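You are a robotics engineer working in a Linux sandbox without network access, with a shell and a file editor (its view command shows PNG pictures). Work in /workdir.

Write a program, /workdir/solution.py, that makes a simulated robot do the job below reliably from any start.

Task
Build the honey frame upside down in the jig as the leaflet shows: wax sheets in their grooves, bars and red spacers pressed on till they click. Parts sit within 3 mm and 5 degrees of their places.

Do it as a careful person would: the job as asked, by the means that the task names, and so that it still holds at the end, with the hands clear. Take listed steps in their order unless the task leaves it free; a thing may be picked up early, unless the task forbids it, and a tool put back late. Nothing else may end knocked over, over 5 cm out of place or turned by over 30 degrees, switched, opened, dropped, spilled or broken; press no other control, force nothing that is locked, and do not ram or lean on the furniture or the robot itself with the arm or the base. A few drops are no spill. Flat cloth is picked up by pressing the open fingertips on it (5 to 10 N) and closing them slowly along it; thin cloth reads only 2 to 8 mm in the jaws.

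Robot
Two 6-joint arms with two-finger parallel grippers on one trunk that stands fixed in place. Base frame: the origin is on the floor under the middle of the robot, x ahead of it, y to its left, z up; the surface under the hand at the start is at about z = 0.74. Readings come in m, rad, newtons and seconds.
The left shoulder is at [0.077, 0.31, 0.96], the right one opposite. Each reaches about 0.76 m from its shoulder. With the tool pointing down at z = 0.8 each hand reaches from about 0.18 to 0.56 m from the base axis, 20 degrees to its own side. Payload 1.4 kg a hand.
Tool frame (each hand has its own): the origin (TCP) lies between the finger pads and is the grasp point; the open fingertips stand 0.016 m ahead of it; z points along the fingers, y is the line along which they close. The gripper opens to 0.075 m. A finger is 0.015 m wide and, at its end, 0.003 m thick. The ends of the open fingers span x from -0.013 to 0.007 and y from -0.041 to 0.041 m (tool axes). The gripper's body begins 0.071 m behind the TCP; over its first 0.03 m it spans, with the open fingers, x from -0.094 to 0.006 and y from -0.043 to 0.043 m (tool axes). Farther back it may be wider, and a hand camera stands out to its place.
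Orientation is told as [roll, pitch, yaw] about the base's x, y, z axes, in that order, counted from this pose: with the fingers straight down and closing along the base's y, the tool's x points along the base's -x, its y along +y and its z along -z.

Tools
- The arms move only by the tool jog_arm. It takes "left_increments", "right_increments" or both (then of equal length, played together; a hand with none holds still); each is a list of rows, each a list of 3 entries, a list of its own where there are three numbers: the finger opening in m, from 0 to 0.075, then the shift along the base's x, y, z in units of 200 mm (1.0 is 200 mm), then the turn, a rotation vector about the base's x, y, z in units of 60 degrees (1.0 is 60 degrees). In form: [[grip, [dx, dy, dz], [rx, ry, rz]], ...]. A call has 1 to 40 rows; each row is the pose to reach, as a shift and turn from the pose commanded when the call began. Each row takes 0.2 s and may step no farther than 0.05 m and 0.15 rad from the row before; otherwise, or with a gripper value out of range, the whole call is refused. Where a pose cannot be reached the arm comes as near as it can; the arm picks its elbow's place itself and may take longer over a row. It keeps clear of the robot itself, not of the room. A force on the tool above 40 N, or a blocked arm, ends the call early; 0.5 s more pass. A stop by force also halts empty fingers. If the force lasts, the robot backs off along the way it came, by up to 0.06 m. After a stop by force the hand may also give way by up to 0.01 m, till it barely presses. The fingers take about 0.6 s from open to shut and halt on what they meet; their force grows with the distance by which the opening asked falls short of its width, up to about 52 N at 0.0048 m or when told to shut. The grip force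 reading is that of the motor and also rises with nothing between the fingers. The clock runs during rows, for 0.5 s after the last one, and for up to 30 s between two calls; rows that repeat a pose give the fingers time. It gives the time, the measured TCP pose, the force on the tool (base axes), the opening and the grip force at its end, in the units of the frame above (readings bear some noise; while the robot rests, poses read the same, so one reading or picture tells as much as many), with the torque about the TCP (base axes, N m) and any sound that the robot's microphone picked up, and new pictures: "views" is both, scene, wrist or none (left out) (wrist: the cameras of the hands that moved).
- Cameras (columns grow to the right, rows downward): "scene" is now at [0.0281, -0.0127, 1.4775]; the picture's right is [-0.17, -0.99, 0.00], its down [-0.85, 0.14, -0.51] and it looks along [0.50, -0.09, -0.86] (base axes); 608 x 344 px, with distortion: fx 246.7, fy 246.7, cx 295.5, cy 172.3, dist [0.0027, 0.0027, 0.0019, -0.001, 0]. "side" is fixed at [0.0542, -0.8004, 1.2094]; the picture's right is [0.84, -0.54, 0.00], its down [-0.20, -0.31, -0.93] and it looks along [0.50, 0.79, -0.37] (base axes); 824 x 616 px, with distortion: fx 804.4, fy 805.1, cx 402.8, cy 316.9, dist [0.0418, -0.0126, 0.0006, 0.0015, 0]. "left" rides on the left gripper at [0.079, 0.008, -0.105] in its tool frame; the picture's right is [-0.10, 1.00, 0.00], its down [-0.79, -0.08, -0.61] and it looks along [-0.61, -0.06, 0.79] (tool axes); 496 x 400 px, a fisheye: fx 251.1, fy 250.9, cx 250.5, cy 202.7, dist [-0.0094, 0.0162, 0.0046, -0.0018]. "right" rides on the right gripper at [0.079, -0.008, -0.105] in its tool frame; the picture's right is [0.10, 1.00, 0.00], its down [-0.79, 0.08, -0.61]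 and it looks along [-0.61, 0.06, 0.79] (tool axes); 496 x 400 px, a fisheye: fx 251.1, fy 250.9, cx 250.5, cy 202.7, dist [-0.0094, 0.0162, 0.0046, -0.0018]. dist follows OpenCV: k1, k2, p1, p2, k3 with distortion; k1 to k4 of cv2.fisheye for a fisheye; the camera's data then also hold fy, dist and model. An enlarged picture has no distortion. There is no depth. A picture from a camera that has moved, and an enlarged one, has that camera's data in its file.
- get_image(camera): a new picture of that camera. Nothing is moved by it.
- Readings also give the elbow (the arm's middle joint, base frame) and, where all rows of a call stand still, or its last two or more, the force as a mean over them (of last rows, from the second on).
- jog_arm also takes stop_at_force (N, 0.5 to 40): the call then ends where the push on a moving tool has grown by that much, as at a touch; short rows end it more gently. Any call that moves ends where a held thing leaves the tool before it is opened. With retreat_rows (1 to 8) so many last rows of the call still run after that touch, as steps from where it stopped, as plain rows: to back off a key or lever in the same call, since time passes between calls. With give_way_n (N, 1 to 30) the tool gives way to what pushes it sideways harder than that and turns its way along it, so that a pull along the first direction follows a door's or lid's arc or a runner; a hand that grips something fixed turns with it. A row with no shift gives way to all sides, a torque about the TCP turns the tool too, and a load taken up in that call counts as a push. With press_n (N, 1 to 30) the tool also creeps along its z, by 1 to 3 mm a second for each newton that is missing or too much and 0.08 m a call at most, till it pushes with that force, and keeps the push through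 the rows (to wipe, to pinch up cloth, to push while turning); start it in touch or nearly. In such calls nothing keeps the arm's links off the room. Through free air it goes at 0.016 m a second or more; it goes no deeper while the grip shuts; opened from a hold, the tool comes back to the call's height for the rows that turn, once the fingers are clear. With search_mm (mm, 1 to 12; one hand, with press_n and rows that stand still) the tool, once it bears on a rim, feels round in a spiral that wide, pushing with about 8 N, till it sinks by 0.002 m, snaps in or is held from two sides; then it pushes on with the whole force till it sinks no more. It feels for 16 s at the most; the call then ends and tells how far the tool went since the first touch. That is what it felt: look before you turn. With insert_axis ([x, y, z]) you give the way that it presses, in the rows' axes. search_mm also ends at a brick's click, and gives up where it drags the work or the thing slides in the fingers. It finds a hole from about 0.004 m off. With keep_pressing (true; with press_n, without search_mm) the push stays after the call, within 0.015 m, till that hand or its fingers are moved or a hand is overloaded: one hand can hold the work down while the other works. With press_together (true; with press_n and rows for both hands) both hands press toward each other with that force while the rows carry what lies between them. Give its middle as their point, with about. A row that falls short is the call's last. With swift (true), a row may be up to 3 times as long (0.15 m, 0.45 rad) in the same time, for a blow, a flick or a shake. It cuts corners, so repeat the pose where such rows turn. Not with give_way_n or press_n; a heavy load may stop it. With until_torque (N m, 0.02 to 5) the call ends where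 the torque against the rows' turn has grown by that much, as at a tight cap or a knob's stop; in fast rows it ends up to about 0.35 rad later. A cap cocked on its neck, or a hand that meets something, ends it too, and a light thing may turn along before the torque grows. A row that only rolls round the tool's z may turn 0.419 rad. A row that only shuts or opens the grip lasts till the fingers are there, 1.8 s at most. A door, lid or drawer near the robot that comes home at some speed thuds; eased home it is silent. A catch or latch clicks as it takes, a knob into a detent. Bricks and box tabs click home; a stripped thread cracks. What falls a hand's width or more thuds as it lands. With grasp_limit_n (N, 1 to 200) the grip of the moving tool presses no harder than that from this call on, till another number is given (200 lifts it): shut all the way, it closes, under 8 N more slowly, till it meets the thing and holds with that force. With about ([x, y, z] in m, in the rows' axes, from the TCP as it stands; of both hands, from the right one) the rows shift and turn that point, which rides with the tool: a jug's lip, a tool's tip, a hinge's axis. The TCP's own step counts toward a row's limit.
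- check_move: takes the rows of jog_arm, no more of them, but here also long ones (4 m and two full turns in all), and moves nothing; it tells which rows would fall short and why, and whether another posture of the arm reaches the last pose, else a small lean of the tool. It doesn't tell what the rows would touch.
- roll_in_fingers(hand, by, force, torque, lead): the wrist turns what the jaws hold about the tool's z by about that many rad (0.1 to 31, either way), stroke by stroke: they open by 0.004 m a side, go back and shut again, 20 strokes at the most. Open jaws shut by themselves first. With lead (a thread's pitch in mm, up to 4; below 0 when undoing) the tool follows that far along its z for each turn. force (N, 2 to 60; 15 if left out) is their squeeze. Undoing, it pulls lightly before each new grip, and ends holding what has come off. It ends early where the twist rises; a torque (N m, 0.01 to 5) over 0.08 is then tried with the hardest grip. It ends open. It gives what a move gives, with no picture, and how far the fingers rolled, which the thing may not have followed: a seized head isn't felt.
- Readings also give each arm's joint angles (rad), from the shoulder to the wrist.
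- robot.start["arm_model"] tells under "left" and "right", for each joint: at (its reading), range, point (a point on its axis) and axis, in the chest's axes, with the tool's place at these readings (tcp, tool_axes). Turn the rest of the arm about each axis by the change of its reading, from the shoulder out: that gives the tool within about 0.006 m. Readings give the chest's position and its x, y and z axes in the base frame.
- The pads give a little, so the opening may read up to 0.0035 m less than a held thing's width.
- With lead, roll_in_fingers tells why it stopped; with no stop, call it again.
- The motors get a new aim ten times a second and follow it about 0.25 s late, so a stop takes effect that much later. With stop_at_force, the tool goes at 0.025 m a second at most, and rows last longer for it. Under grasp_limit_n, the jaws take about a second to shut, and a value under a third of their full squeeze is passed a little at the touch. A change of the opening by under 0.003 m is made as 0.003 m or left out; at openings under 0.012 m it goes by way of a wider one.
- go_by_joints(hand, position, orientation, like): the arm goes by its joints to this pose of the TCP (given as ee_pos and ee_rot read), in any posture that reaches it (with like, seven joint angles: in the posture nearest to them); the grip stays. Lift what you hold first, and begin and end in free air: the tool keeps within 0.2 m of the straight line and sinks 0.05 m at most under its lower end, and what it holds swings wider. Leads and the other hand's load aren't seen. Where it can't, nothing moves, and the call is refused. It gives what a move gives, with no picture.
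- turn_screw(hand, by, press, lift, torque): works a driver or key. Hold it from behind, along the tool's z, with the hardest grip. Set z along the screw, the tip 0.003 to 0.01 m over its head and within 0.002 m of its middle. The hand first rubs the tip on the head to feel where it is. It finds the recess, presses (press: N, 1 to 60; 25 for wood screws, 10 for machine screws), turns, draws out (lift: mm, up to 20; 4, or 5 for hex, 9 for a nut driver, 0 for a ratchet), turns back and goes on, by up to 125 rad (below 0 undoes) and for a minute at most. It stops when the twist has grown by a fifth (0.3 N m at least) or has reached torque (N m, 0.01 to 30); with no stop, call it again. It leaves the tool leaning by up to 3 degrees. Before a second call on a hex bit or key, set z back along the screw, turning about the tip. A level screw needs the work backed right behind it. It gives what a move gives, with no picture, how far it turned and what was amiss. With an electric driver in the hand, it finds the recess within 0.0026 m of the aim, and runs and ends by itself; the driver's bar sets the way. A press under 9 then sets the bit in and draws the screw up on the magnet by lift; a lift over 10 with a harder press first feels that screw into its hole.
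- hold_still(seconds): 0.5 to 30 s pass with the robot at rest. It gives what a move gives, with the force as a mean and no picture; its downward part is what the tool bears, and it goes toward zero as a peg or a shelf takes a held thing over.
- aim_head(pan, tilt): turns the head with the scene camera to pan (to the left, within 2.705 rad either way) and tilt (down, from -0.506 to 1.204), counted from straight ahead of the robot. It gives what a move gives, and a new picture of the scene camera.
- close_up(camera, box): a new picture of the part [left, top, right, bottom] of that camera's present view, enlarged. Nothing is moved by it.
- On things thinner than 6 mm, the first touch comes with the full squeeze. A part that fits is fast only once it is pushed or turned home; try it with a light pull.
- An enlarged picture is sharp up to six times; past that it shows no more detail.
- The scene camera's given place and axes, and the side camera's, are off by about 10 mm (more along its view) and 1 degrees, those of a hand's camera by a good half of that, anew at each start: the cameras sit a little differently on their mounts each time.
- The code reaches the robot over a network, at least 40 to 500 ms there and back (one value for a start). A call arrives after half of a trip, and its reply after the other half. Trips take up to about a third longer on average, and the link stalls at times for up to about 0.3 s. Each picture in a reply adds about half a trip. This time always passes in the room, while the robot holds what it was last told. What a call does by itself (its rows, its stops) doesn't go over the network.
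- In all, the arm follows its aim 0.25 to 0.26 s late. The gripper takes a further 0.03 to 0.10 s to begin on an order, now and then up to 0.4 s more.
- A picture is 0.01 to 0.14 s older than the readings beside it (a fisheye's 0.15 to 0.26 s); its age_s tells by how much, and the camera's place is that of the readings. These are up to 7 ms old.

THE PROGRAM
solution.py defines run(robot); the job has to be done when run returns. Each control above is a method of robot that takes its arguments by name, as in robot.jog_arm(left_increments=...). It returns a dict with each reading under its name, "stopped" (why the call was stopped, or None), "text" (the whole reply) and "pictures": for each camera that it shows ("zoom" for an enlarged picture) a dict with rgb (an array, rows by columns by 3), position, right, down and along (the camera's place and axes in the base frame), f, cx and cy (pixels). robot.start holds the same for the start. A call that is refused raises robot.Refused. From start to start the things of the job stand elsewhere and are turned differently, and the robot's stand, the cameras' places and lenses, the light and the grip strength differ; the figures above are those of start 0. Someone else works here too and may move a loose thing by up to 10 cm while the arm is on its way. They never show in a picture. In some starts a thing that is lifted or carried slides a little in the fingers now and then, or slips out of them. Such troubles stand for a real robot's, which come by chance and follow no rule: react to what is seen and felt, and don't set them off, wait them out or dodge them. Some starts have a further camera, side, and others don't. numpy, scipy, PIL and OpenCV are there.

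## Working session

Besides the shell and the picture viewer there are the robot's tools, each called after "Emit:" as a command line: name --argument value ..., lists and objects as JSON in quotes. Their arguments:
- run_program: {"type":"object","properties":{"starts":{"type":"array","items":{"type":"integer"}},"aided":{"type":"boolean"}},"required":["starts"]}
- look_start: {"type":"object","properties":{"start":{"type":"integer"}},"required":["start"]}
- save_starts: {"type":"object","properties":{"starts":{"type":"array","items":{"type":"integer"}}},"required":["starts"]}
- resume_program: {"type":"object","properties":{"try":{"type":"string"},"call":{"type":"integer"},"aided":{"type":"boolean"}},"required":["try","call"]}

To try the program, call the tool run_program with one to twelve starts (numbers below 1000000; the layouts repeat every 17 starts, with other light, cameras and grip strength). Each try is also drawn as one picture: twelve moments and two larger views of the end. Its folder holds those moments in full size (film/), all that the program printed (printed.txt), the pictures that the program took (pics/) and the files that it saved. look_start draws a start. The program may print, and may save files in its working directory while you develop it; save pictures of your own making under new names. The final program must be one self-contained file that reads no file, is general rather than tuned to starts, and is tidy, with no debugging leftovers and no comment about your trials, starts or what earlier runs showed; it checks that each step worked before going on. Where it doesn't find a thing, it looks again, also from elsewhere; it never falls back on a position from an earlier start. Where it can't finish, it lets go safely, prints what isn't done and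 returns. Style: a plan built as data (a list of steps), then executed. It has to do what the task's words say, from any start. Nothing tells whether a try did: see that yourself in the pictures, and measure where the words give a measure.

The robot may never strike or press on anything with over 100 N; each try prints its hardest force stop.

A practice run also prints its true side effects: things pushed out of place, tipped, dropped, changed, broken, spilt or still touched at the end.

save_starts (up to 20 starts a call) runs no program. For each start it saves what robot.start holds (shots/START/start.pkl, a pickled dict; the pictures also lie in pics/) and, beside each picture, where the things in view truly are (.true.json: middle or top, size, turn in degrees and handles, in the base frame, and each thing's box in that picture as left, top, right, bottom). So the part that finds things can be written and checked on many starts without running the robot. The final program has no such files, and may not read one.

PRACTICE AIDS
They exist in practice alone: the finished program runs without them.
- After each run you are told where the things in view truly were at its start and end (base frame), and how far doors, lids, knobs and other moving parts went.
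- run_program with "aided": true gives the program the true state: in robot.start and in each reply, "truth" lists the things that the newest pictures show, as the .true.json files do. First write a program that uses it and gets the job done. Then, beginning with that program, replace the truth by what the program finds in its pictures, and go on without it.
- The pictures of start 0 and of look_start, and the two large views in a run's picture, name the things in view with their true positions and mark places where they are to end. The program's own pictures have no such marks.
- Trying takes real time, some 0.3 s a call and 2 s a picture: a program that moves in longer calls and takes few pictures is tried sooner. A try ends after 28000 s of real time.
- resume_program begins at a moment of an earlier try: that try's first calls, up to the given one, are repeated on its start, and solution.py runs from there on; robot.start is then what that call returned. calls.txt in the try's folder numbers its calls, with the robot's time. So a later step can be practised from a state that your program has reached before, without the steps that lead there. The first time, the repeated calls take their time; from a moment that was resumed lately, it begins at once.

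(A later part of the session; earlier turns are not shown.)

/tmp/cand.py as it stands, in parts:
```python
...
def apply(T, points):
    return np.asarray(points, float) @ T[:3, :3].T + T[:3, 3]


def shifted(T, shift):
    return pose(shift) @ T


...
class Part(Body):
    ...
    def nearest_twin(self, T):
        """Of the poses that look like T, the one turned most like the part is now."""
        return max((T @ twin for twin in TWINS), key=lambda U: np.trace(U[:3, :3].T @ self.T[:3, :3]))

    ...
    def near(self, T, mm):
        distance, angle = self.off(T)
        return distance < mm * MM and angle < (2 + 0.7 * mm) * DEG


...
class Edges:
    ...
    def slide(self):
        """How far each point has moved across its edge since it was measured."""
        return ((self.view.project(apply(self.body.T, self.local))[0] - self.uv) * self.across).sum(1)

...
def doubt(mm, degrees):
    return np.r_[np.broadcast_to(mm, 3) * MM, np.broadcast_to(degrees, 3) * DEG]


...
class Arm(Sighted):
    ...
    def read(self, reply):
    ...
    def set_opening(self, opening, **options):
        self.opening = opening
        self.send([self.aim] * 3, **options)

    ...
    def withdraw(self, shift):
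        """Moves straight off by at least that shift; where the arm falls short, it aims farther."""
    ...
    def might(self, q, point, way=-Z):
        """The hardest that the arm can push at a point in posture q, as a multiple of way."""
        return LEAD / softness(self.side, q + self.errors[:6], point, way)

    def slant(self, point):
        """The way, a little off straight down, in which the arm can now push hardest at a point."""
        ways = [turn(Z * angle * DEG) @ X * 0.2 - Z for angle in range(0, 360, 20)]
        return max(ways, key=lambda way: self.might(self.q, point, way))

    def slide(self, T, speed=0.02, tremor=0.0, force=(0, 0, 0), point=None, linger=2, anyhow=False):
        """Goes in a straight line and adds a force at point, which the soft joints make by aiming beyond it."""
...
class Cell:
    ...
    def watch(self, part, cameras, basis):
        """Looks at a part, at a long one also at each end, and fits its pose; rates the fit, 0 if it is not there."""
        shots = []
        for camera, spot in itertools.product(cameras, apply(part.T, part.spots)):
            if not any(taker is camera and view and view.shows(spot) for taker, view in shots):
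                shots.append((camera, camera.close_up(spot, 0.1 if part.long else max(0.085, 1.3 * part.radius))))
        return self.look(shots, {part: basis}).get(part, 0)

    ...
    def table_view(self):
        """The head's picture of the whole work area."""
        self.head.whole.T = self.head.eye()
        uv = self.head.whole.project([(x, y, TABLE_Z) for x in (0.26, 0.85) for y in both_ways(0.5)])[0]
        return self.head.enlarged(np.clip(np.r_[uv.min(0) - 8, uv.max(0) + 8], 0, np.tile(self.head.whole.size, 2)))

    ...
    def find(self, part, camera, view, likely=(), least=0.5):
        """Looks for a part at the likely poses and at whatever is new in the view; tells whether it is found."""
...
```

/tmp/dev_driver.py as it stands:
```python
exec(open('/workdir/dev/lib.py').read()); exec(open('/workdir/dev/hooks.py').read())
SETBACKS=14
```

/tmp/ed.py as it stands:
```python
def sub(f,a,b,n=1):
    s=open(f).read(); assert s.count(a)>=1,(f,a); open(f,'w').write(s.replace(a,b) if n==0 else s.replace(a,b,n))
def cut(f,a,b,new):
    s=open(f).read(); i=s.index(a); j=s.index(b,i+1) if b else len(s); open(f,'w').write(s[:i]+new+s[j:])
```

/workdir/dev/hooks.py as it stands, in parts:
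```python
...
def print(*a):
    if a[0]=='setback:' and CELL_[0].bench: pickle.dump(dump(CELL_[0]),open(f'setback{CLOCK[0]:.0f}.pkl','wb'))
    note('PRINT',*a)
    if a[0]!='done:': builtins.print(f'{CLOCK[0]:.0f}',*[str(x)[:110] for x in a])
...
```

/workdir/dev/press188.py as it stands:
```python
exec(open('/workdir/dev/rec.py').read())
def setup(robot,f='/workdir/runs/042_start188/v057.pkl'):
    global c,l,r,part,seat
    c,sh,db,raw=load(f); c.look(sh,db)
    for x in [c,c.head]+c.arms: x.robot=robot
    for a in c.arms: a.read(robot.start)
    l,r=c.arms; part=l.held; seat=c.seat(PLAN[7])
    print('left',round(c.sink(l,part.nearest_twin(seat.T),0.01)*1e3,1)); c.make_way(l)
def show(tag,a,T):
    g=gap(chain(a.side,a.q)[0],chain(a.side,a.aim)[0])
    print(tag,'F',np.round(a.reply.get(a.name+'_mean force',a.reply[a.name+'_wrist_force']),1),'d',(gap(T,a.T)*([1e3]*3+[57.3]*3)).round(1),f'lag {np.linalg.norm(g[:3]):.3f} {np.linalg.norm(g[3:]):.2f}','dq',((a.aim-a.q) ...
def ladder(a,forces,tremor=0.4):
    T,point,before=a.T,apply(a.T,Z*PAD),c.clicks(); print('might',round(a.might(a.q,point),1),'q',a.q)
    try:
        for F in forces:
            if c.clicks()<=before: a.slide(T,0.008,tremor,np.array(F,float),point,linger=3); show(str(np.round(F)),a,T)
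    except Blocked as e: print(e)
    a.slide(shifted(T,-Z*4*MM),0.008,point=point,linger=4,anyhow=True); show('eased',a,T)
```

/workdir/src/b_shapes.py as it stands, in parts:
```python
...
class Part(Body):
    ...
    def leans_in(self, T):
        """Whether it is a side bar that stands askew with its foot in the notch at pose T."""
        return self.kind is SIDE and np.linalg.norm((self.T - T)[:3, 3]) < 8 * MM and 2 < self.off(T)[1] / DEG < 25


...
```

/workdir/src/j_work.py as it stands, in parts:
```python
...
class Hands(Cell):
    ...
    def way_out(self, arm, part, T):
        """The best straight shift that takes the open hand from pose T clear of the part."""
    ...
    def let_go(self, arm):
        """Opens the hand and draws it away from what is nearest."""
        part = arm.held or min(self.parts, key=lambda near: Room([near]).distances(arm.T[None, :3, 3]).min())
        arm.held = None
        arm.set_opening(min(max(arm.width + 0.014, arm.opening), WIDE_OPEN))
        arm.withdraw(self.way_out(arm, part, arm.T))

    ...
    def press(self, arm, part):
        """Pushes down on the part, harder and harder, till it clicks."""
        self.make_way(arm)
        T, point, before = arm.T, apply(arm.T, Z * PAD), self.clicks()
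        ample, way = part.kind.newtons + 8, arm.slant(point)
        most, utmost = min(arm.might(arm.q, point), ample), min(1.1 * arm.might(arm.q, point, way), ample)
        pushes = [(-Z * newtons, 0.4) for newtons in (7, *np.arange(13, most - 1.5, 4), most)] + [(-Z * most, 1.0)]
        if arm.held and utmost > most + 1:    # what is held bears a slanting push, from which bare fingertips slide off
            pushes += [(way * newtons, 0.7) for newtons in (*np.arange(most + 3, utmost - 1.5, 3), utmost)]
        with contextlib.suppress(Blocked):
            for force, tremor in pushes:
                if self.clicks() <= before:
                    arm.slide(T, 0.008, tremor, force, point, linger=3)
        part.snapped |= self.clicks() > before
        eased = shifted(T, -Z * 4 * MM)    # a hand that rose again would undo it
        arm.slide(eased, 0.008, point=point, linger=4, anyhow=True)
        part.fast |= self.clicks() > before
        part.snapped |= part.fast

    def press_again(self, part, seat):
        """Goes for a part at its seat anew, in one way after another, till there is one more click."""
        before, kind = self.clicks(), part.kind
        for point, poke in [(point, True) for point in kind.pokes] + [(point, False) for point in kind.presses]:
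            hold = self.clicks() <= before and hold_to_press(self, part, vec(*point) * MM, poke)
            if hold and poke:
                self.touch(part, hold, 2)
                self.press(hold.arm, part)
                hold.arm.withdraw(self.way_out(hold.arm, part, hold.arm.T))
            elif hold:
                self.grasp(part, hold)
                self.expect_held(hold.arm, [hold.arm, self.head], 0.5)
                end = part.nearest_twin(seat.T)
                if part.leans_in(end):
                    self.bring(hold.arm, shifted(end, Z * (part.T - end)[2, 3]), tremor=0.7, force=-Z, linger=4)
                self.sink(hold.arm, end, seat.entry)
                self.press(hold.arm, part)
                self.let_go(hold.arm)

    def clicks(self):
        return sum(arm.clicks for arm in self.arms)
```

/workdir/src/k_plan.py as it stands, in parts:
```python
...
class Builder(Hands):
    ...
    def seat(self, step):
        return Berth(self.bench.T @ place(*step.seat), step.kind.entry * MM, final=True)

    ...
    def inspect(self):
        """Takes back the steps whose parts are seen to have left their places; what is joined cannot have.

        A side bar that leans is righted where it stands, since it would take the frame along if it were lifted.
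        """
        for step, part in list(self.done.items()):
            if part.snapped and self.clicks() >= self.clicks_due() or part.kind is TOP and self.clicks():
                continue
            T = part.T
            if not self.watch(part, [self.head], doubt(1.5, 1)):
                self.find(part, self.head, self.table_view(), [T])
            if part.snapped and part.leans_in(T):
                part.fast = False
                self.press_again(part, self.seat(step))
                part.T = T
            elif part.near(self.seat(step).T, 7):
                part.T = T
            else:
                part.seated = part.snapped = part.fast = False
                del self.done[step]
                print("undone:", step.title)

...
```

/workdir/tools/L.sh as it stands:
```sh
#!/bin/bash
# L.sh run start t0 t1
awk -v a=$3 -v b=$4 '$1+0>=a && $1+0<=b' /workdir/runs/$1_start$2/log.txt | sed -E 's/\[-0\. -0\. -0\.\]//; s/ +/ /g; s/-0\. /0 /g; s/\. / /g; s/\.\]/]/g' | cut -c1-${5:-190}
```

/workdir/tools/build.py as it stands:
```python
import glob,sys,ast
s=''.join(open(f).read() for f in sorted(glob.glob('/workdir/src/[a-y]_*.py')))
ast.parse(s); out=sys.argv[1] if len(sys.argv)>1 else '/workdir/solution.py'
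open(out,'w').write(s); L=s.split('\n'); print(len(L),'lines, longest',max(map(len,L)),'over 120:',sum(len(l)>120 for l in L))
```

```bash
cd /workdir; for a in "222 985 1021" "239 960 999"; do tools/L.sh 048 $a 110 | grep " v0\|steady\| part" | tail -6; done; grep -n " 1020.0 s\| 102[0-3].* s" runs/048_start222/calls.txt; grep -n " 99[6-9].* s\| 1000.1 s" runs/048_start239/calls.txt
```

```text
 992.5 v053 r:0.88/155 d2.1 l:0.78/107 d2.3 s:0.78/228 d1.8 | spacer 0.80 0.89/72 [2.3 239.2 66.3 0.7 -0.4 179
 996.5 v054 r:0.75/188 d0.6 l:0.84/91 d0.7 s:0.72/208 d0.7 | spacer 0.45 0.62/39 [-0.9 190.4 44 -0.4 -2.6 179.
1005.9 steady l [-0.8 0.4 -1.5 0 0.1 0 ] miss1.0 w36.5 F[1.8 0.5 -1.1] sag [0 -3 -5 1 0 -0] 9s
1005.9 v055 r:0.78/173 d0.6 l:0.89/53 d0.6 s:0.74/201 d0.3 | spacer 0.56 0.67/59 [-0.5 190.2 33.3 0.1 -0.2 179
1008.9 part [-0.9 188.4 25.8 0.1 0 179.9] w36.5 F[3.4 -0.6 -1.3]
1011.0 part [1.2 190.8 20.8 -0.6 0 179.8] w36.5 F[1.5 -0.4 0.4]
 975.0 v050 r:0.75/165 d1.1 l:0.78/59 d3.2 s:0.82/63 d0.4 | spacer 0.62 0.79/48 [0.9 192.3 44.2 0 1.4 -179.8] 
 980.4 steady l [0.1 -0.2 -0.7 0.1 -0.2 -0.2] miss0.4 w36.4 F[1.1 0.8 -1.6] sag [0 -1 0 1 -2 1] 5s
 980.4 v051 r:0.74/138 d0.4 l:0.77/74 d0.4 s:0.74/57 d0.2 | spacer 0.63 0.77/29 [0.5 190.3 34.2 -0.6 0.5 179.9
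 984.4 part [-0.6 189.7 28.7 0.4 -0.1 180 ] w36.4 F[2.3 0.2 0.7]
 986.9 part [-0.7 191.1 21.8 -0.2 0.3 -179.7] w36.4 F[2.5 -0.1 -1.4]
 989.0 part [-0.2 190.2 21.1 -0.1 0 179.8] w36.4 F[-1.7 0.3 0.7]
462:462 1020.6 s go_by_joints
463:463 1022.5 s jog_arm
410:410 997.0 s jog_arm
411:411 997.9 s go_by_joints
412:412 1000.1 s jog_arm
```

```bash
cd /workdir; grep -A4 " 1005.9 s" runs/048_start222/calls.txt | tr '\n' ';'; echo; grep -A4 " 980.4 s" runs/048_start239/calls.txt | tr '\n' ';'
cat > dev/ease.py <<'E'
exec(open('/workdir/dev/press188.py').read())
def trial(robot,f,rest):
    setup(robot,f); a=l
    T,point,before=a.T,apply(a.T,Z*PAD),c.clicks(); most=a.might(a.q,point); way=a.slant(point)
    for F,tr in [(-Z*n,.4) for n in (7,13,17,most)]+[(-Z*most,1.)]+[(way*(most+k),.7) for k in (3,6,8)]:
        if c.clicks()<=before: a.slide(T,0.008,tr,F,point,linger=3); tag=str(np.round(F))
    show(tag,a,T)
    for n in rest:
        a.slide(shifted(T,-Z*4*MM),0.008,force=-Z*n,point=point,linger=4,anyhow=True); show(f'eased {n}',a,T)
    a.held=None; a.set_opening(a.width+0.014); show('open',a,T)
    a.withdraw(c.way_out(a,part,a.T)); print('end',c.clicks())
E
cat > solution.py <<'E'
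exec(open('/workdir/dev/ease.py').read())
def run(robot):
    s=222 if robot.start['clock']>1000 else 239
    trial(robot,{222:'/workdir/runs/048_start222/v055.pkl',239:'/workdir/runs/048_start239/v051.pkl'}[s],(12,8,5,2,0))
E
```

```text
455 1005.9 s jog_arm;456 1006.0 s close_up;457 1006.1 s close_up;458 1006.1 s close_up;459 1008.9 s jog_arm;
403 980.4 s jog_arm;404 980.6 s close_up;405 980.9 s close_up;406 981.3 s close_up;407 984.4 s jog_arm;
```

Emit:
resume_program --try "048_start222" --call 458

```text
start 222: the program ran to its end; ended at 1053 s after 17 calls; force stops 0; side effects: none; picture: runs/056_start222/film.png
truly, at the start (base frame, m): grooved top bar middle [0.556, -0.136, 0.748], turned -86.0 degrees; wax foundation sheet middle [0.451, -0.435, 0.804], turned -90.0 degrees; wax foundation sheet middle [0.509, -0.435, 0.804], turned -90.0 degrees; side bar middle [0.54, 0.305, 0.816], turned -90.0 degrees; side bar middle [0.54, 0.255, 0.816], turned -90.0 degrees; side bar middle [0.54, 0.205, 0.816], turned -90.0 degrees; thin bottom bar middle [0.653, -0.107, 0.745], turned -103.0 degrees; frame spacer middle [0.62, 0.275, 0.747], turned 95.0 degrees; frame spacer middle [0.296, 0.083, 0.747], turned -70.0 degrees
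truly, at the end (base frame, m): grooved top bar middle [0.465, -0.08, 0.768], turned -90.0 degrees; wax foundation sheet middle [0.466, 0.007, 0.83], turned 90.0 degrees; wax foundation sheet middle [0.465, -0.167, 0.83], turned 90.0 degrees; side bar middle [0.466, 0.094, 0.83], turned -90.0 degrees; side bar middle [0.465, -0.08, 0.83], turned -90.0 degrees; side bar middle [0.464, -0.253, 0.83], turned -90.0 degrees; thin bottom bar middle [0.465, -0.08, 0.895], turned -90.0 degrees; frame spacer middle [0.62, 0.275, 0.747], turned 95.0 degrees; frame spacer middle [0.466, 0.111, 0.768], turned 90.0 degrees; beeswax cake middle [0.8, 0.34, 0.756], turned -90.0 degrees; honey frame leaflet middle [0.826, -0.111, 0.873], turned -91.0 degrees
left 0.9
[ -0.  -0. -21.] F [ 1.9 -1.8 14.5] d [-5.1  2.4 -9.7  1.4  2.7  2. ] lag 0.099 0.35 dq [  4.  89.  53. 139. 201.   0.] clk 5
eased 12 F [-0.6 -0.3  9.8] d [-3.4  1.9 -6.7  1.1  2.5  1.8] lag 0.054 0.17 dq [  3.  54.  29.  53. 106. -17.] clk 5
eased 8 F [ 1.6 -0.5  6.9] d [-2.   1.  -5.2  0.7  1.9  1.6] lag 0.037 0.11 dq [  2.  38.  22.  31.  69. -22.] clk 5
eased 5 F [-0.7 -0.3  4.8] d [-1.9  0.7 -3.9  0.5  1.7  1.4] lag 0.024 0.06 dq [  2.  28.  13.  11.  42. -24.] clk 5
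eased 2 F [-1.9 -0.1  3.1] d [-0.8  0.8 -2.9  0.2  0.8  0.5] lag 0.010 0.02 dq [ -1.  16.   5.  -5.  16. -10.] clk 4
eased 0 F [-1.4  0.5  0.9] d [-0.5 -0.5 -2.   0.1  0.1  0. ] lag 0.002 0.01 dq [  1.   8.  -2. -11.  -2.  -7.] clk 4
open F [-1.6  0.2  1.4] d [-0.3 -0.3 -1.9  0.1 -0.  -0.2] lag 0.002 0.01 dq [  1.   8.  -1. -12.  -3.  -2.] clk 5
end 5
```

Emit:
resume_program --try "048_start239" --call 406

```text
start 239: the program ran to its end; ended at 1030 s after 17 calls; force stops 0; side effects: none; picture: runs/057_start239/film.png
truly, at the start (base frame, m): grooved top bar middle [0.556, -0.136, 0.748], turned -86.0 degrees; wax foundation sheet middle [0.451, -0.435, 0.804], turned -90.0 degrees; wax foundation sheet middle [0.509, -0.435, 0.804], turned -90.0 degrees; side bar middle [0.54, 0.305, 0.816], turned -90.0 degrees; side bar middle [0.54, 0.255, 0.816], turned -90.0 degrees; side bar middle [0.54, 0.205, 0.816], turned -90.0 degrees; thin bottom bar middle [0.653, -0.107, 0.745], turned -103.0 degrees; frame spacer middle [0.62, 0.275, 0.747], turned 95.0 degrees; frame spacer middle [0.296, 0.083, 0.747], turned -70.0 degrees
truly, at the end (base frame, m): grooved top bar middle [0.465, -0.08, 0.768], turned -90.0 degrees; wax foundation sheet middle [0.465, 0.007, 0.83], turned 90.0 degrees; wax foundation sheet middle [0.464, -0.167, 0.83], turned 90.0 degrees; side bar middle [0.466, 0.094, 0.83], turned -90.0 degrees; side bar middle [0.465, -0.08, 0.83], turned -92.0 degrees; side bar middle [0.464, -0.253, 0.83], turned -91.0 degrees; thin bottom bar middle [0.465, -0.08, 0.895], turned -90.0 degrees; frame spacer middle [0.62, 0.275, 0.747], turned 95.0 degrees; frame spacer middle [0.466, 0.111, 0.768], turned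 91.0 degrees; beeswax cake middle [0.8, 0.34, 0.756], turned -90.0 degrees; honey frame leaflet middle [0.826, -0.111, 0.873], turned -91.0 degrees
left 1.0
[ -0.  -0. -22.] F [ 1.8 -1.3 16.9] d [-4.1  3.6 -9.9  1.6  2.7  1.9] lag 0.101 0.34 dq [  2.  88.  62. 117. 219.  -0.] clk 5
eased 12 F [-1.3 -0.8 10.4] d [-3.   3.3 -6.5  1.2  2.   1.8] lag 0.054 0.17 dq [ -0.  55.  29.  50. 111. -17.] clk 5
eased 8 F [-2.8 -0.6  8. ] d [-2.   2.6 -5.5  1.   1.6  1.6] lag 0.039 0.11 dq [ -1.  49.  16.  30.  69. -20.] clk 5
eased 5 F [-1.1  0.1  6.4] d [-1.4  1.7 -3.9  0.6  1.4  1.4] lag 0.026 0.06 dq [ -0.  36.   9.  12.  40. -23.] clk 5
eased 2 F [-2.1  0.3  3.9] d [-1.2  1.5 -3.   0.4  1.3  1.4] lag 0.012 0.03 dq [ -1.  25.   0.  -5.  10. -27.] clk 5
eased 0 F [-4.2 -0.4  1.4] d [ 0.4  1.5 -2.1  0.2  0.9  1.2] lag 0.005 0.03 dq [ -3.  15.  -2. -15.  -9. -26.] clk 5
open F [-0.9  0.   2. ] d [ 2.9  0.8 -1.9  0.1 -0.4  0.4] lag 0.006 0.02 dq [ -2.  14.  -1.  -1. -10. -11.] clk 5
end 5
```

```bash
cd /workdir/src; python3 - <<'E'
exec(open('/tmp/ed.py').read())
sub('j_work.py','''        eased = shifted(T, -Z * 4 * MM)    # a hand that rose again would undo it
        arm.slide(eased, 0.008, point=point, linger=4, anyhow=True)
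''','''        self.ease_off(arm, T, point)
''')
sub('j_work.py','''    def press_again(self''','''    def ease_off(self, arm, T, point):
        """Ends a push begun at pose T. At the last the hand stays as it is; to rise or turn back would undo a joint."""
        arm.slide(shifted(T, -Z * 4 * MM), 0.008, force=-5 * Z, point=point, linger=4, anyhow=True)
        arm.slide(shifted(arm.T, -Z * MM), 0.008, point=point, linger=3, anyhow=True)

    def press_again(self''')
E
cd ..; cat > solution.py <<'E'
exec(open('/workdir/dev/press188.py').read())
def run(robot):
    s=222 if robot.start['clock']>1000 else 239
    setup(robot,{222:'/workdir/runs/048_start222/v055.pkl',239:'/workdir/runs/048_start239/v051.pkl'}[s])
    T=l.T; c.press(l,part); show('eased',l,T); c.let_go(l); print(c.clicks())
E
```

```text
(no output)
```

Emit:
resume_program --try "048_start222" --call 458

```text
start 222: the program ran to its end; ended at 1048 s after 15 calls; force stops 0; side effects: none; picture: runs/058_start222/film.png
truly, at the start (base frame, m): grooved top bar middle [0.556, -0.136, 0.748], turned -86.0 degrees; wax foundation sheet middle [0.451, -0.435, 0.804], turned -90.0 degrees; wax foundation sheet middle [0.509, -0.435, 0.804], turned -90.0 degrees; side bar middle [0.54, 0.305, 0.816], turned -90.0 degrees; side bar middle [0.54, 0.255, 0.816], turned -90.0 degrees; side bar middle [0.54, 0.205, 0.816], turned -90.0 degrees; thin bottom bar middle [0.653, -0.107, 0.745], turned -103.0 degrees; frame spacer middle [0.62, 0.275, 0.747], turned 95.0 degrees; frame spacer middle [0.296, 0.083, 0.747], turned -70.0 degrees
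truly, at the end (base frame, m): grooved top bar middle [0.465, -0.08, 0.768], turned -90.0 degrees; wax foundation sheet middle [0.465, 0.007, 0.83], turned 90.0 degrees; wax foundation sheet middle [0.465, -0.167, 0.83], turned 90.0 degrees; side bar middle [0.465, 0.094, 0.83], turned -90.0 degrees; side bar middle [0.465, -0.08, 0.83], turned -90.0 degrees; side bar middle [0.464, -0.253, 0.83], turned -90.0 degrees; thin bottom bar middle [0.465, -0.08, 0.895], turned -90.0 degrees; frame spacer middle [0.62, 0.275, 0.747], turned 95.0 degrees; frame spacer middle [0.465, 0.111, 0.768], turned 92.0 degrees; beeswax cake middle [0.8, 0.34, 0.756], turned -90.0 degrees; honey frame leaflet middle [0.826, -0.111, 0.873], turned -91.0 degrees
left 0.4
eased F [-3.1  0.2 -0.4] d [-1.   0.4 -1.3  0.1  1.4  1.6] lag 0.003 0.01 dq [ 1.  7. -3. -5.  3. -5.] clk 5
5
```

```bash
cd /workdir/src; python3 - <<'E'
exec(open('/tmp/ed.py').read())
sub('k_plan.py','''            T = part.T
            if not self.watch(part, [self.head], doubt(1.5, 1)):
                self.find(part, self.head, self.table_view(), [T])
            if part.snapped and part.leans_in(T):
                part.fast = False
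                self.press_again(part, self.seat(step))
                part.T = T
            elif part.near(self.seat(step).T, 7):
                part.T = T
''','''            T, seat = part.T, self.seat(step)
            if not self.watch(part, [self.head], doubt(1.5, 1)):
                self.find(part, self.head, self.table_view(), [T])
            if part.snapped and part.leans_in(seat.T):
                part.fast = False
                self.press_again(part, seat)
                part.T = part.nearest_twin(seat.T)
            elif part.near(seat.T, 7):
                part.T = T
''')
E
cd ..; python3 tools/build.py /tmp/cand.py; python3 -m pyflakes /tmp/cand.py 2>&1 | head; cp /tmp/dev_driver.py solution.py; cp -r src /tmp/src_059
```

```text
2296 lines, longest 120 over 120: 0
python3.13: No module named pyflakes
```

Emit:
run_program --starts '[226,243,236,253,228,256,273,232,223,237,233,225]'

```text
start 226: the program ran to its end; ended at 1096 s after 473 calls; force stops 0; side effects: none; picture: runs/059_start226/film.png
truly, at the start (base frame, m): grooved top bar middle [0.548, 0.095, 0.748], turned -88.0 degrees; wax foundation sheet middle [0.451, -0.285, 0.804], turned -90.0 degrees; wax foundation sheet middle [0.509, -0.285, 0.804], turned -90.0 degrees; side bar middle [0.54, 0.455, 0.816], turned -90.0 degrees; side bar middle [0.54, 0.405, 0.816], turned -90.0 degrees; side bar middle [0.54, 0.355, 0.816], turned -90.0 degrees; thin bottom bar middle [0.609, 0.057, 0.755], turned -91.0 degrees; frame spacer middle [0.449, 0.403, 0.747], turned -82.0 degrees; frame spacer middle [0.398, 0.252, 0.747], turned -130.0 degrees
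truly, at the end (base frame, m): grooved top bar middle [0.485, 0.08, 0.781], turned -91.0 degrees; wax foundation sheet middle [0.426, 0.169, 0.769], turned -92.0 degrees; wax foundation sheet middle [0.421, -0.005, 0.768], turned -91.0 degrees; side bar middle [0.428, 0.255, 0.77], turned -91.0 degrees; side bar middle [0.424, 0.082, 0.769], turned -91.0 degrees; side bar middle [0.42, -0.092, 0.769], turned -91.0 degrees; thin bottom bar middle [0.36, 0.083, 0.757], turned -91.0 degrees; frame spacer middle [0.449, 0.403, 0.747], turned -82.0 degrees; frame spacer middle [0.414, 0.271, 0.747], turned -144.0 degrees
1035 setback: the hand does not get to the spacer
1073 the frame has fallen out of the jig
1095 NOT DONE: lay the top bar in the jig, groove up
1095 NOT DONE: press on the right side bar
1095 NOT DONE: press on the middle side bar
1095 NOT DONE: press on the left side bar
1095 NOT DONE: slide the left wax sheet into its grooves
1095 NOT DONE: slide the right wax sheet into its grooves
1095 NOT DONE: press on the bottom bar
1095 NOT DONE: press on the left spacer
1095 NOT DONE: press on the right spacer

start 243: the program ran to its end; ended at 1386 s after 537 calls; force stops 0; side effects: none; picture: runs/059_start243/film.png
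truly, at the start (base frame, m): grooved top bar middle [0.548, 0.095, 0.748], turned -88.0 degrees; wax foundation sheet middle [0.451, -0.285, 0.804], turned -90.0 degrees; wax foundation sheet middle [0.509, -0.285, 0.804], turned -90.0 degrees; side bar middle [0.54, 0.455, 0.816], turned -90.0 degrees; side bar middle [0.54, 0.405, 0.816], turned -90.0 degrees; side bar middle [0.54, 0.355, 0.816], turned -90.0 degrees; thin bottom bar middle [0.609, 0.058, 0.755], turned -91.0 degrees; frame spacer middle [0.449, 0.403, 0.747], turned -82.0 degrees; frame spacer middle [0.397, 0.252, 0.747], turned -130.0 degrees
truly, at the end (base frame, m): grooved top bar middle [0.465, 0.07, 0.768], turned -90.0 degrees; wax foundation sheet middle [0.464, 0.157, 0.83], turned -90.0 degrees; wax foundation sheet middle [0.465, -0.017, 0.83], turned -90.0 degrees; side bar middle [0.464, 0.243, 0.83], turned -90.0 degrees; side bar middle [0.465, 0.07, 0.83], turned -90.0 degrees; side bar middle [0.466, -0.104, 0.83], turned 90.0 degrees; thin bottom bar middle [0.465, 0.07, 0.895], turned -90.0 degrees; frame spacer middle [0.466, -0.121, 0.768], turned 89.0 degrees; frame spacer middle [0.464, 0.26, 0.768], turned 91.0 degrees

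start 236: the program crashed; ended at 744 s after 352 calls; force stops 0; side effects: none; picture: runs/059_start236/film.png
truly, at the start (base frame, m): grooved top bar middle [0.542, 0.034, 0.748], turned -87.0 degrees; wax foundation sheet middle [0.451, -0.285, 0.804], turned -90.0 degrees; wax foundation sheet middle [0.509, -0.285, 0.804], turned -90.0 degrees; side bar middle [0.54, 0.455, 0.816], turned -90.0 degrees; side bar middle [0.54, 0.405, 0.816], turned -90.0 degrees; side bar middle [0.54, 0.355, 0.816], turned -90.0 degrees; thin bottom bar middle [0.605, 0.07, 0.755], turned -90.0 degrees; frame spacer middle [0.655, 0.323, 0.747], turned -36.0 degrees; frame spacer middle [0.322, 0.105, 0.747], turned -118.0 degrees
truly, at the end (base frame, m): grooved top bar middle [0.465, 0.07, 0.768], turned -90.0 degrees; wax foundation sheet middle [0.32, -0.141, 0.741], turned -45.0 degrees; wax foundation sheet middle [0.465, 0.158, 0.83], turned -90.0 degrees; side bar middle [0.465, 0.244, 0.83], turned -90.0 degrees; side bar middle [0.465, 0.07, 0.83], turned -90.0 degrees; side bar middle [0.465, -0.103, 0.83], turned -90.0 degrees; thin bottom bar middle [0.605, 0.07, 0.755], turned -90.0 degrees; frame spacer middle [0.655, 0.323, 0.747], turned -36.0 degrees; frame spacer middle [0.322, 0.105, 0.747], turned -118.0 degrees
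552 setback: the left arm was stopped: stopped in row 7 (left hand): the held thing left the tool; the commanded pose is no
Traceback (most recent call last):
  File "<string>", line 118, in run
  File "/workdir/src/k_plan.py", line 236, in run
    Builder(robot).execute(PLAN)
    ~~~~~~~~~~~~~~~~~~~~~~^^^^^^
  File "/workdir/src/k_plan.py", line 224, in execute
    self.carry_out(step)
    ~~~~~~~~~~~~~~^^^^^^
  File "/workdir/src/k_plan.py", line 116, in carry_out
    cameras = self.deliver(part, seat)
  File "/workdir/src/k_plan.py", line 68, in deliver
    berth, hold = next_leg(self, part, source, seat)
                  ~~~~~~~~^^^^^^^^^^^^^^^^^^^^^^^^^^
  File "<string>", line 24, in g
  File "/workdir/src/i_hold.py", line 260, in next_leg
    hold = hold_to_carry(cell, cell.arms, part, source, seat)
  File "/workdir/src/i_hold.py", line 171, in hold_to_carry
    holds = holds_between(part, source, berth)
  File "/workdir/src/i_hold.py", line 84, in holds_between
    holds = Holds(part, source.T)
  File "/workdir/src/i_hold.py", line 60, in __init__
    self.tools, self.settled, self.widths, self.prices = map(np.concatenate, zip(*options))
    ^^^^^^^^^^^^^^^^^^^^^^^^^^^^^^^^^^^^^^^^^^^^^^^^^^
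ValueError: not enough values to unpack (expected 4, got 0)

start 253: the program ran to its end; ended at 1170 s after 577 calls; force stops 0; side effects: none; picture: runs/059_start253/film.png
truly, at the start (base frame, m): grooved top bar middle [0.542, 0.034, 0.748], turned -87.0 degrees; wax foundation sheet middle [0.451, -0.285, 0.804], turned -90.0 degrees; wax foundation sheet middle [0.509, -0.285, 0.804], turned -90.0 degrees; side bar middle [0.54, 0.455, 0.816], turned -90.0 degrees; side bar middle [0.54, 0.405, 0.816], turned -90.0 degrees; side bar middle [0.54, 0.355, 0.816], turned -90.0 degrees; thin bottom bar middle [0.605, 0.07, 0.755], turned -90.0 degrees; frame spacer middle [0.656, 0.322, 0.747], turned -36.0 degrees; frame spacer middle [0.322, 0.105, 0.747], turned -118.0 degrees
truly, at the end (base frame, m): grooved top bar middle [0.465, 0.07, 0.768], turned -90.0 degrees; wax foundation sheet middle [0.466, 0.156, 0.83], turned -90.0 degrees; wax foundation sheet middle [0.465, -0.016, 0.83], turned -90.0 degrees; side bar middle [0.465, 0.244, 0.83], turned -90.0 degrees; side bar middle [0.465, 0.07, 0.83], turned -90.0 degrees; side bar middle [0.465, -0.103, 0.83], turned -90.0 degrees; thin bottom bar middle [0.465, 0.07, 0.895], turned -90.0 degrees; frame spacer middle [0.465, -0.12, 0.768], turned 90.0 degrees; frame spacer middle [0.465, 0.261, 0.768], turned 89.0 degrees

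start 228: the program ran to its end; ended at 1310 s after 590 calls; force stops 0; side effects: none; picture: runs/059_start228/film.png
truly, at the start (base frame, m): grooved top bar middle [0.672, 0.002, 0.748], turned 92.0 degrees; wax foundation sheet middle [0.451, -0.335, 0.804], turned -90.0 degrees; wax foundation sheet middle [0.509, -0.335, 0.804], turned -90.0 degrees; side bar middle [0.54, 0.405, 0.816], turned -90.0 degrees; side bar middle [0.54, 0.355, 0.816], turned -90.0 degrees; side bar middle [0.54, 0.305, 0.816], turned -90.0 degrees; thin bottom bar middle [0.551, -0.081, 0.745], turned -88.0 degrees; frame spacer middle [0.471, 0.344, 0.747], turned -128.0 degrees; frame spacer middle [0.502, 0.484, 0.747], turned -76.0 degrees
truly, at the end (base frame, m): grooved top bar middle [0.465, 0.021, 0.768], turned 90.0 degrees; wax foundation sheet middle [0.465, 0.107, 0.83], turned 90.0 degrees; wax foundation sheet middle [0.465, -0.066, 0.83], turned 90.0 degrees; side bar middle [0.464, 0.194, 0.83], turned -89.0 degrees; side bar middle [0.465, 0.021, 0.83], turned -90.0 degrees; side bar middle [0.465, -0.153, 0.83], turned -89.0 degrees; thin bottom bar middle [0.465, 0.021, 0.895], turned -90.0 degrees; frame spacer middle [0.464, 0.211, 0.768], turned 92.0 degrees; frame spacer middle [0.466, -0.17, 0.768], turned 89.0 degrees

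start 256: the program ran to its end; ended at 1282 s after 581 calls; force stops 0; side effects: none; picture: runs/059_start256/film.png
truly, at the start (base frame, m): grooved top bar middle [0.556, -0.136, 0.748], turned -86.0 degrees; wax foundation sheet middle [0.451, -0.435, 0.804], turned -90.0 degrees; wax foundation sheet middle [0.509, -0.435, 0.804], turned -90.0 degrees; side bar middle [0.54, 0.305, 0.816], turned -90.0 degrees; side bar middle [0.54, 0.255, 0.816], turned -90.0 degrees; side bar middle [0.54, 0.205, 0.816], turned -90.0 degrees; thin bottom bar middle [0.653, -0.107, 0.745], turned -103.0 degrees; frame spacer middle [0.62, 0.275, 0.747], turned 95.0 degrees; frame spacer middle [0.296, 0.083, 0.747], turned -70.0 degrees
truly, at the end (base frame, m): grooved top bar middle [0.465, -0.08, 0.768], turned -90.0 degrees; wax foundation sheet middle [0.465, 0.007, 0.83], turned 90.0 degrees; wax foundation sheet middle [0.464, -0.166, 0.83], turned 90.0 degrees; side bar middle [0.466, 0.094, 0.83], turned -90.0 degrees; side bar middle [0.465, -0.08, 0.83], turned -90.0 degrees; side bar middle [0.464, -0.253, 0.83], turned -90.0 degrees; thin bottom bar middle [0.465, -0.08, 0.895], turned -90.0 degrees; frame spacer middle [0.464, -0.27, 0.768], turned -91.0 degrees; frame spacer middle [0.466, 0.111, 0.768], turned 91.0 degrees

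start 273: the program ran to its end; ended at 1555 s after 671 calls; force stops 0; side effects: none; picture: runs/059_start273/film.png
truly, at the start (base frame, m): grooved top bar middle [0.556, -0.136, 0.748], turned -86.0 degrees; wax foundation sheet middle [0.451, -0.435, 0.804], turned -90.0 degrees; wax foundation sheet middle [0.509, -0.435, 0.804], turned -90.0 degrees; side bar middle [0.54, 0.305, 0.816], turned -90.0 degrees; side bar middle [0.54, 0.255, 0.816], turned -90.0 degrees; side bar middle [0.54, 0.205, 0.816], turned -90.0 degrees; thin bottom bar middle [0.653, -0.107, 0.745], turned -103.0 degrees; frame spacer middle [0.62, 0.275, 0.747], turned 95.0 degrees; frame spacer middle [0.296, 0.083, 0.747], turned -70.0 degrees
truly, at the end (base frame, m): grooved top bar middle [0.465, -0.08, 0.768], turned -90.0 degrees; wax foundation sheet middle [0.464, 0.006, 0.83], turned 90.0 degrees; wax foundation sheet middle [0.465, -0.167, 0.83], turned 90.0 degrees; side bar middle [0.465, 0.094, 0.83], turned -90.0 degrees; side bar middle [0.465, -0.08, 0.83], turned -91.0 degrees; side bar middle [0.466, -0.253, 0.83], turned -90.0 degrees; thin bottom bar middle [0.465, -0.08, 0.895], turned -90.0 degrees; frame spacer middle [0.465, 0.111, 0.768], turned -88.0 degrees; frame spacer middle [0.466, -0.27, 0.768], turned -90.0 degrees
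961 setback: the right arm was stopped: stopped in row 5 (right hand): the held thing left the tool; the commanded pose is 
1097 setback: the spacer is not seen where it should be
1379 setback: the spacer cannot be brought there as it is held

start 232: the program ran to its end; ended at 1366 s after 601 calls; force stops 0; side effects: none; picture: runs/059_start232/film.png
truly, at the start (base frame, m): grooved top bar middle [0.564, -0.143, 0.748], turned -91.0 degrees; wax foundation sheet middle [0.451, -0.485, 0.804], turned -90.0 degrees; wax foundation sheet middle [0.509, -0.485, 0.804], turned -90.0 degrees; side bar middle [0.54, 0.255, 0.816], turned -90.0 degrees; side bar middle [0.54, 0.205, 0.816], turned -90.0 degrees; side bar middle [0.54, 0.155, 0.816], turned -90.0 degrees; thin bottom bar middle [0.605, -0.13, 0.755], turned -90.0 degrees; frame spacer middle [0.372, 0.227, 0.747], turned -88.0 degrees; frame spacer middle [0.619, 0.088, 0.747], turned -113.0 degrees
truly, at the end (base frame, m): grooved top bar middle [0.465, -0.13, 0.768], turned -90.0 degrees; wax foundation sheet middle [0.464, -0.042, 0.83], turned 90.0 degrees; wax foundation sheet middle [0.465, -0.216, 0.83], turned 90.0 degrees; side bar middle [0.464, 0.044, 0.83], turned -90.0 degrees; side bar middle [0.465, -0.13, 0.83], turned -90.0 degrees; side bar middle [0.465, -0.303, 0.83], turned -90.0 degrees; thin bottom bar middle [0.465, -0.13, 0.895], turned -90.0 degrees; frame spacer middle [0.464, 0.061, 0.768], turned -89.0 degrees; frame spacer middle [0.466, -0.32, 0.768], turned 89.0 degrees

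start 223: the program ran to its end; ended at 1069 s after 525 calls; force stops 0; side effects: none; picture: runs/059_start223/film.png
truly, at the start (base frame, m): grooved top bar middle [0.555, 0.039, 0.748], turned -85.0 degrees; wax foundation sheet middle [0.451, -0.335, 0.804], turned -90.0 degrees; wax foundation sheet middle [0.509, -0.335, 0.804], turned -90.0 degrees; side bar middle [0.54, 0.405, 0.816], turned -90.0 degrees; side bar middle [0.54, 0.355, 0.816], turned -90.0 degrees; side bar middle [0.54, 0.305, 0.816], turned -90.0 degrees; thin bottom bar middle [0.605, 0.02, 0.755], turned -90.0 degrees; frame spacer middle [0.388, 0.475, 0.747], turned 145.0 degrees; frame spacer middle [0.301, 0.297, 0.747], turned -119.0 degrees
truly, at the end (base frame, m): grooved top bar middle [0.465, 0.02, 0.768], turned -90.0 degrees; wax foundation sheet middle [0.465, 0.108, 0.83], turned 90.0 degrees; wax foundation sheet middle [0.464, -0.066, 0.83], turned 90.0 degrees; side bar middle [0.465, 0.194, 0.83], turned -90.0 degrees; side bar middle [0.465, 0.02, 0.83], turned -90.0 degrees; side bar middle [0.465, -0.153, 0.83], turned -90.0 degrees; thin bottom bar middle [0.465, 0.02, 0.895], turned -90.0 degrees; frame spacer middle [0.465, -0.17, 0.768], turned 90.0 degrees; frame spacer middle [0.465, 0.211, 0.768], turned -90.0 degrees

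start 237: the program ran to its end; ended at 1201 s after 542 calls; force stops 0; side effects: none; picture: runs/059_start237/film.png
truly, at the start (base frame, m): grooved top bar middle [0.561, -0.062, 0.748], turned -89.0 degrees; wax foundation sheet middle [0.451, -0.385, 0.804], turned -90.0 degrees; wax foundation sheet middle [0.509, -0.385, 0.804], turned -90.0 degrees; side bar middle [0.54, 0.355, 0.816], turned -90.0 degrees; side bar middle [0.54, 0.305, 0.816], turned -90.0 degrees; side bar middle [0.54, 0.255, 0.816], turned -90.0 degrees; thin bottom bar middle [0.63, -0.017, 0.745], turned -90.0 degrees; frame spacer middle [0.608, 0.282, 0.747], turned -35.0 degrees; frame spacer middle [0.341, 0.076, 0.747], turned 111.0 degrees
truly, at the end (base frame, m): grooved top bar middle [0.465, -0.03, 0.768], turned -90.0 degrees; wax foundation sheet middle [0.466, 0.056, 0.83], turned 90.0 degrees; wax foundation sheet middle [0.465, -0.117, 0.83], turned 90.0 degrees; side bar middle [0.465, 0.143, 0.83], turned -90.0 degrees; side bar middle [0.465, -0.03, 0.83], turned -90.0 degrees; side bar middle [0.465, -0.204, 0.83], turned -90.0 degrees; thin bottom bar middle [0.465, -0.03, 0.895], turned -90.0 degrees; frame spacer middle [0.465, -0.221, 0.768], turned 90.0 degrees; frame spacer middle [0.465, 0.16, 0.768], turned -89.0 degrees

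start 233: the program ran to its end; ended at 1099 s after 523 calls; force stops 0; side effects: none; picture: runs/059_start233/film.png
truly, at the start (base frame, m): grooved top bar middle [0.554, -0.047, 0.748], turned -92.0 degrees; wax foundation sheet middle [0.451, -0.385, 0.804], turned -90.0 degrees; wax foundation sheet middle [0.509, -0.385, 0.804], turned -90.0 degrees; side bar middle [0.54, 0.355, 0.816], turned -90.0 degrees; side bar middle [0.54, 0.305, 0.816], turned -90.0 degrees; side bar middle [0.54, 0.255, 0.816], turned -90.0 degrees; thin bottom bar middle [0.605, -0.029, 0.755], turned -90.0 degrees; frame spacer middle [0.605, 0.353, 0.747], turned 30.0 degrees; frame spacer middle [0.393, -0.042, 0.747], turned 34.0 degrees
truly, at the end (base frame, m): grooved top bar middle [0.465, -0.03, 0.768], turned -90.0 degrees; wax foundation sheet middle [0.464, 0.056, 0.83], turned 90.0 degrees; wax foundation sheet middle [0.465, -0.116, 0.83], turned 90.0 degrees; side bar middle [0.464, 0.144, 0.83], turned -89.0 degrees; side bar middle [0.465, -0.03, 0.83], turned -90.0 degrees; side bar middle [0.466, -0.203, 0.83], turned -90.0 degrees; thin bottom bar middle [0.465, -0.03, 0.895], turned -90.0 degrees; frame spacer middle [0.466, -0.22, 0.768], turned 90.0 degrees; frame spacer middle [0.464, 0.161, 0.768], turned -90.0 degrees

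start 225: the program ran to its end; ended at 1220 s after 513 calls; force stops 0; side effects: none; picture: runs/059_start225/film.png
truly, at the start (base frame, m): grooved top bar middle [0.528, -0.006, 0.748], turned -90.0 degrees; wax foundation sheet middle [0.451, -0.385, 0.804], turned -90.0 degrees; wax foundation sheet middle [0.509, -0.385, 0.804], turned -90.0 degrees; side bar middle [0.54, 0.355, 0.816], turned -90.0 degrees; side bar middle [0.54, 0.305, 0.816], turned -90.0 degrees; side bar middle [0.54, 0.255, 0.816], turned -90.0 degrees; thin bottom bar middle [0.607, -0.049, 0.755], turned -92.0 degrees; frame spacer middle [0.262, 0.22, 0.747], turned -15.0 degrees; frame spacer middle [0.333, 0.132, 0.747], turned -41.0 degrees
truly, at the end (base frame, m): grooved top bar middle [0.465, -0.03, 0.768], turned -90.0 degrees; wax foundation sheet middle [0.465, 0.056, 0.83], turned 90.0 degrees; wax foundation sheet middle [0.465, -0.117, 0.83], turned 90.0 degrees; side bar middle [0.466, 0.144, 0.83], turned -90.0 degrees; side bar middle [0.465, -0.03, 0.83], turned -90.0 degrees; side bar middle [0.465, -0.203, 0.83], turned -89.0 degrees; thin bottom bar middle [0.465, -0.03, 0.895], turned -90.0 degrees; frame spacer middle [0.466, 0.161, 0.768], turned 90.0 degrees; frame spacer middle [0.465, -0.22, 0.768], turned 90.0 degrees
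```

```bash
cd /workdir; ls; ls src; wc -l src/*; cat tools/L.sh tools/sum.sh; ls runs 2>/dev/null | tail
```

```text
dev
log.txt
pics
runs
shots
solution.py
src
start0
tools
a_head.py
b_shapes.py
c_vision.py
d_kin.py
e_room.py
f_arm.py
g_find.py
h_cell.py
i_hold.py
j_work.py
k_plan.py
    70 src/a_head.py
   217 src/b_shapes.py
   303 src/c_vision.py
    67 src/d_kin.py
    83 src/e_room.py
   286 src/f_arm.py
    65 src/g_find.py
   400 src/h_cell.py
   291 src/i_hold.py
   277 src/j_work.py
   236 src/k_plan.py
  2295 total
#!/bin/bash
# L.sh run start t0 t1
awk -v a=$3 -v b=$4 '$1+0>=a && $1+0<=b' /workdir/runs/$1_start$2/log.txt | sed -E 's/\[-0\. -0\. -0\.\]//; s/ +/ /g; s/-0\. /0 /g; s/\. / /g; s/\.\]/]/g' | cut -c1-${5:-190}
#!/bin/bash
# sum.sh RUN : one line per start
for d in /workdir/runs/$1_start*; do s=${d##*start}; echo "$s L$((s%17)) snaps $(grep -o 'heard:.*' $d/log.txt | grep -o 'snap' | wc -l) pops $(grep -o 'heard:.*' $d/log.txt | grep -o 'pop' | wc -l) thud $(grep -c thud $d/log.txt) done $(grep -c 'PRINT done' $d/log.txt) setb $(grep -c 'PRINT setback' $d/log.txt) via $(grep -c '##### .* via' $d/log.txt) repress $(grep -c '### press' $d/log.txt) noroute $(grep -c 'route.*None' $d/log.txt) leant $(grep -c 'leant' $d/log.txt) purch $(grep 'lift done' $d/log.txt | grep -o 'purchase [-0-9.]*' | cut -d' ' -f2 | cut -d. -f1 | tr '\n' ' ') $(tail -1 $d/log.txt | sed 's/ \+/ /g')"; done
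059_start226
059_start228
059_start232
059_start233
059_start236
059_start237
059_start243
059_start253
059_start256
059_start273
```

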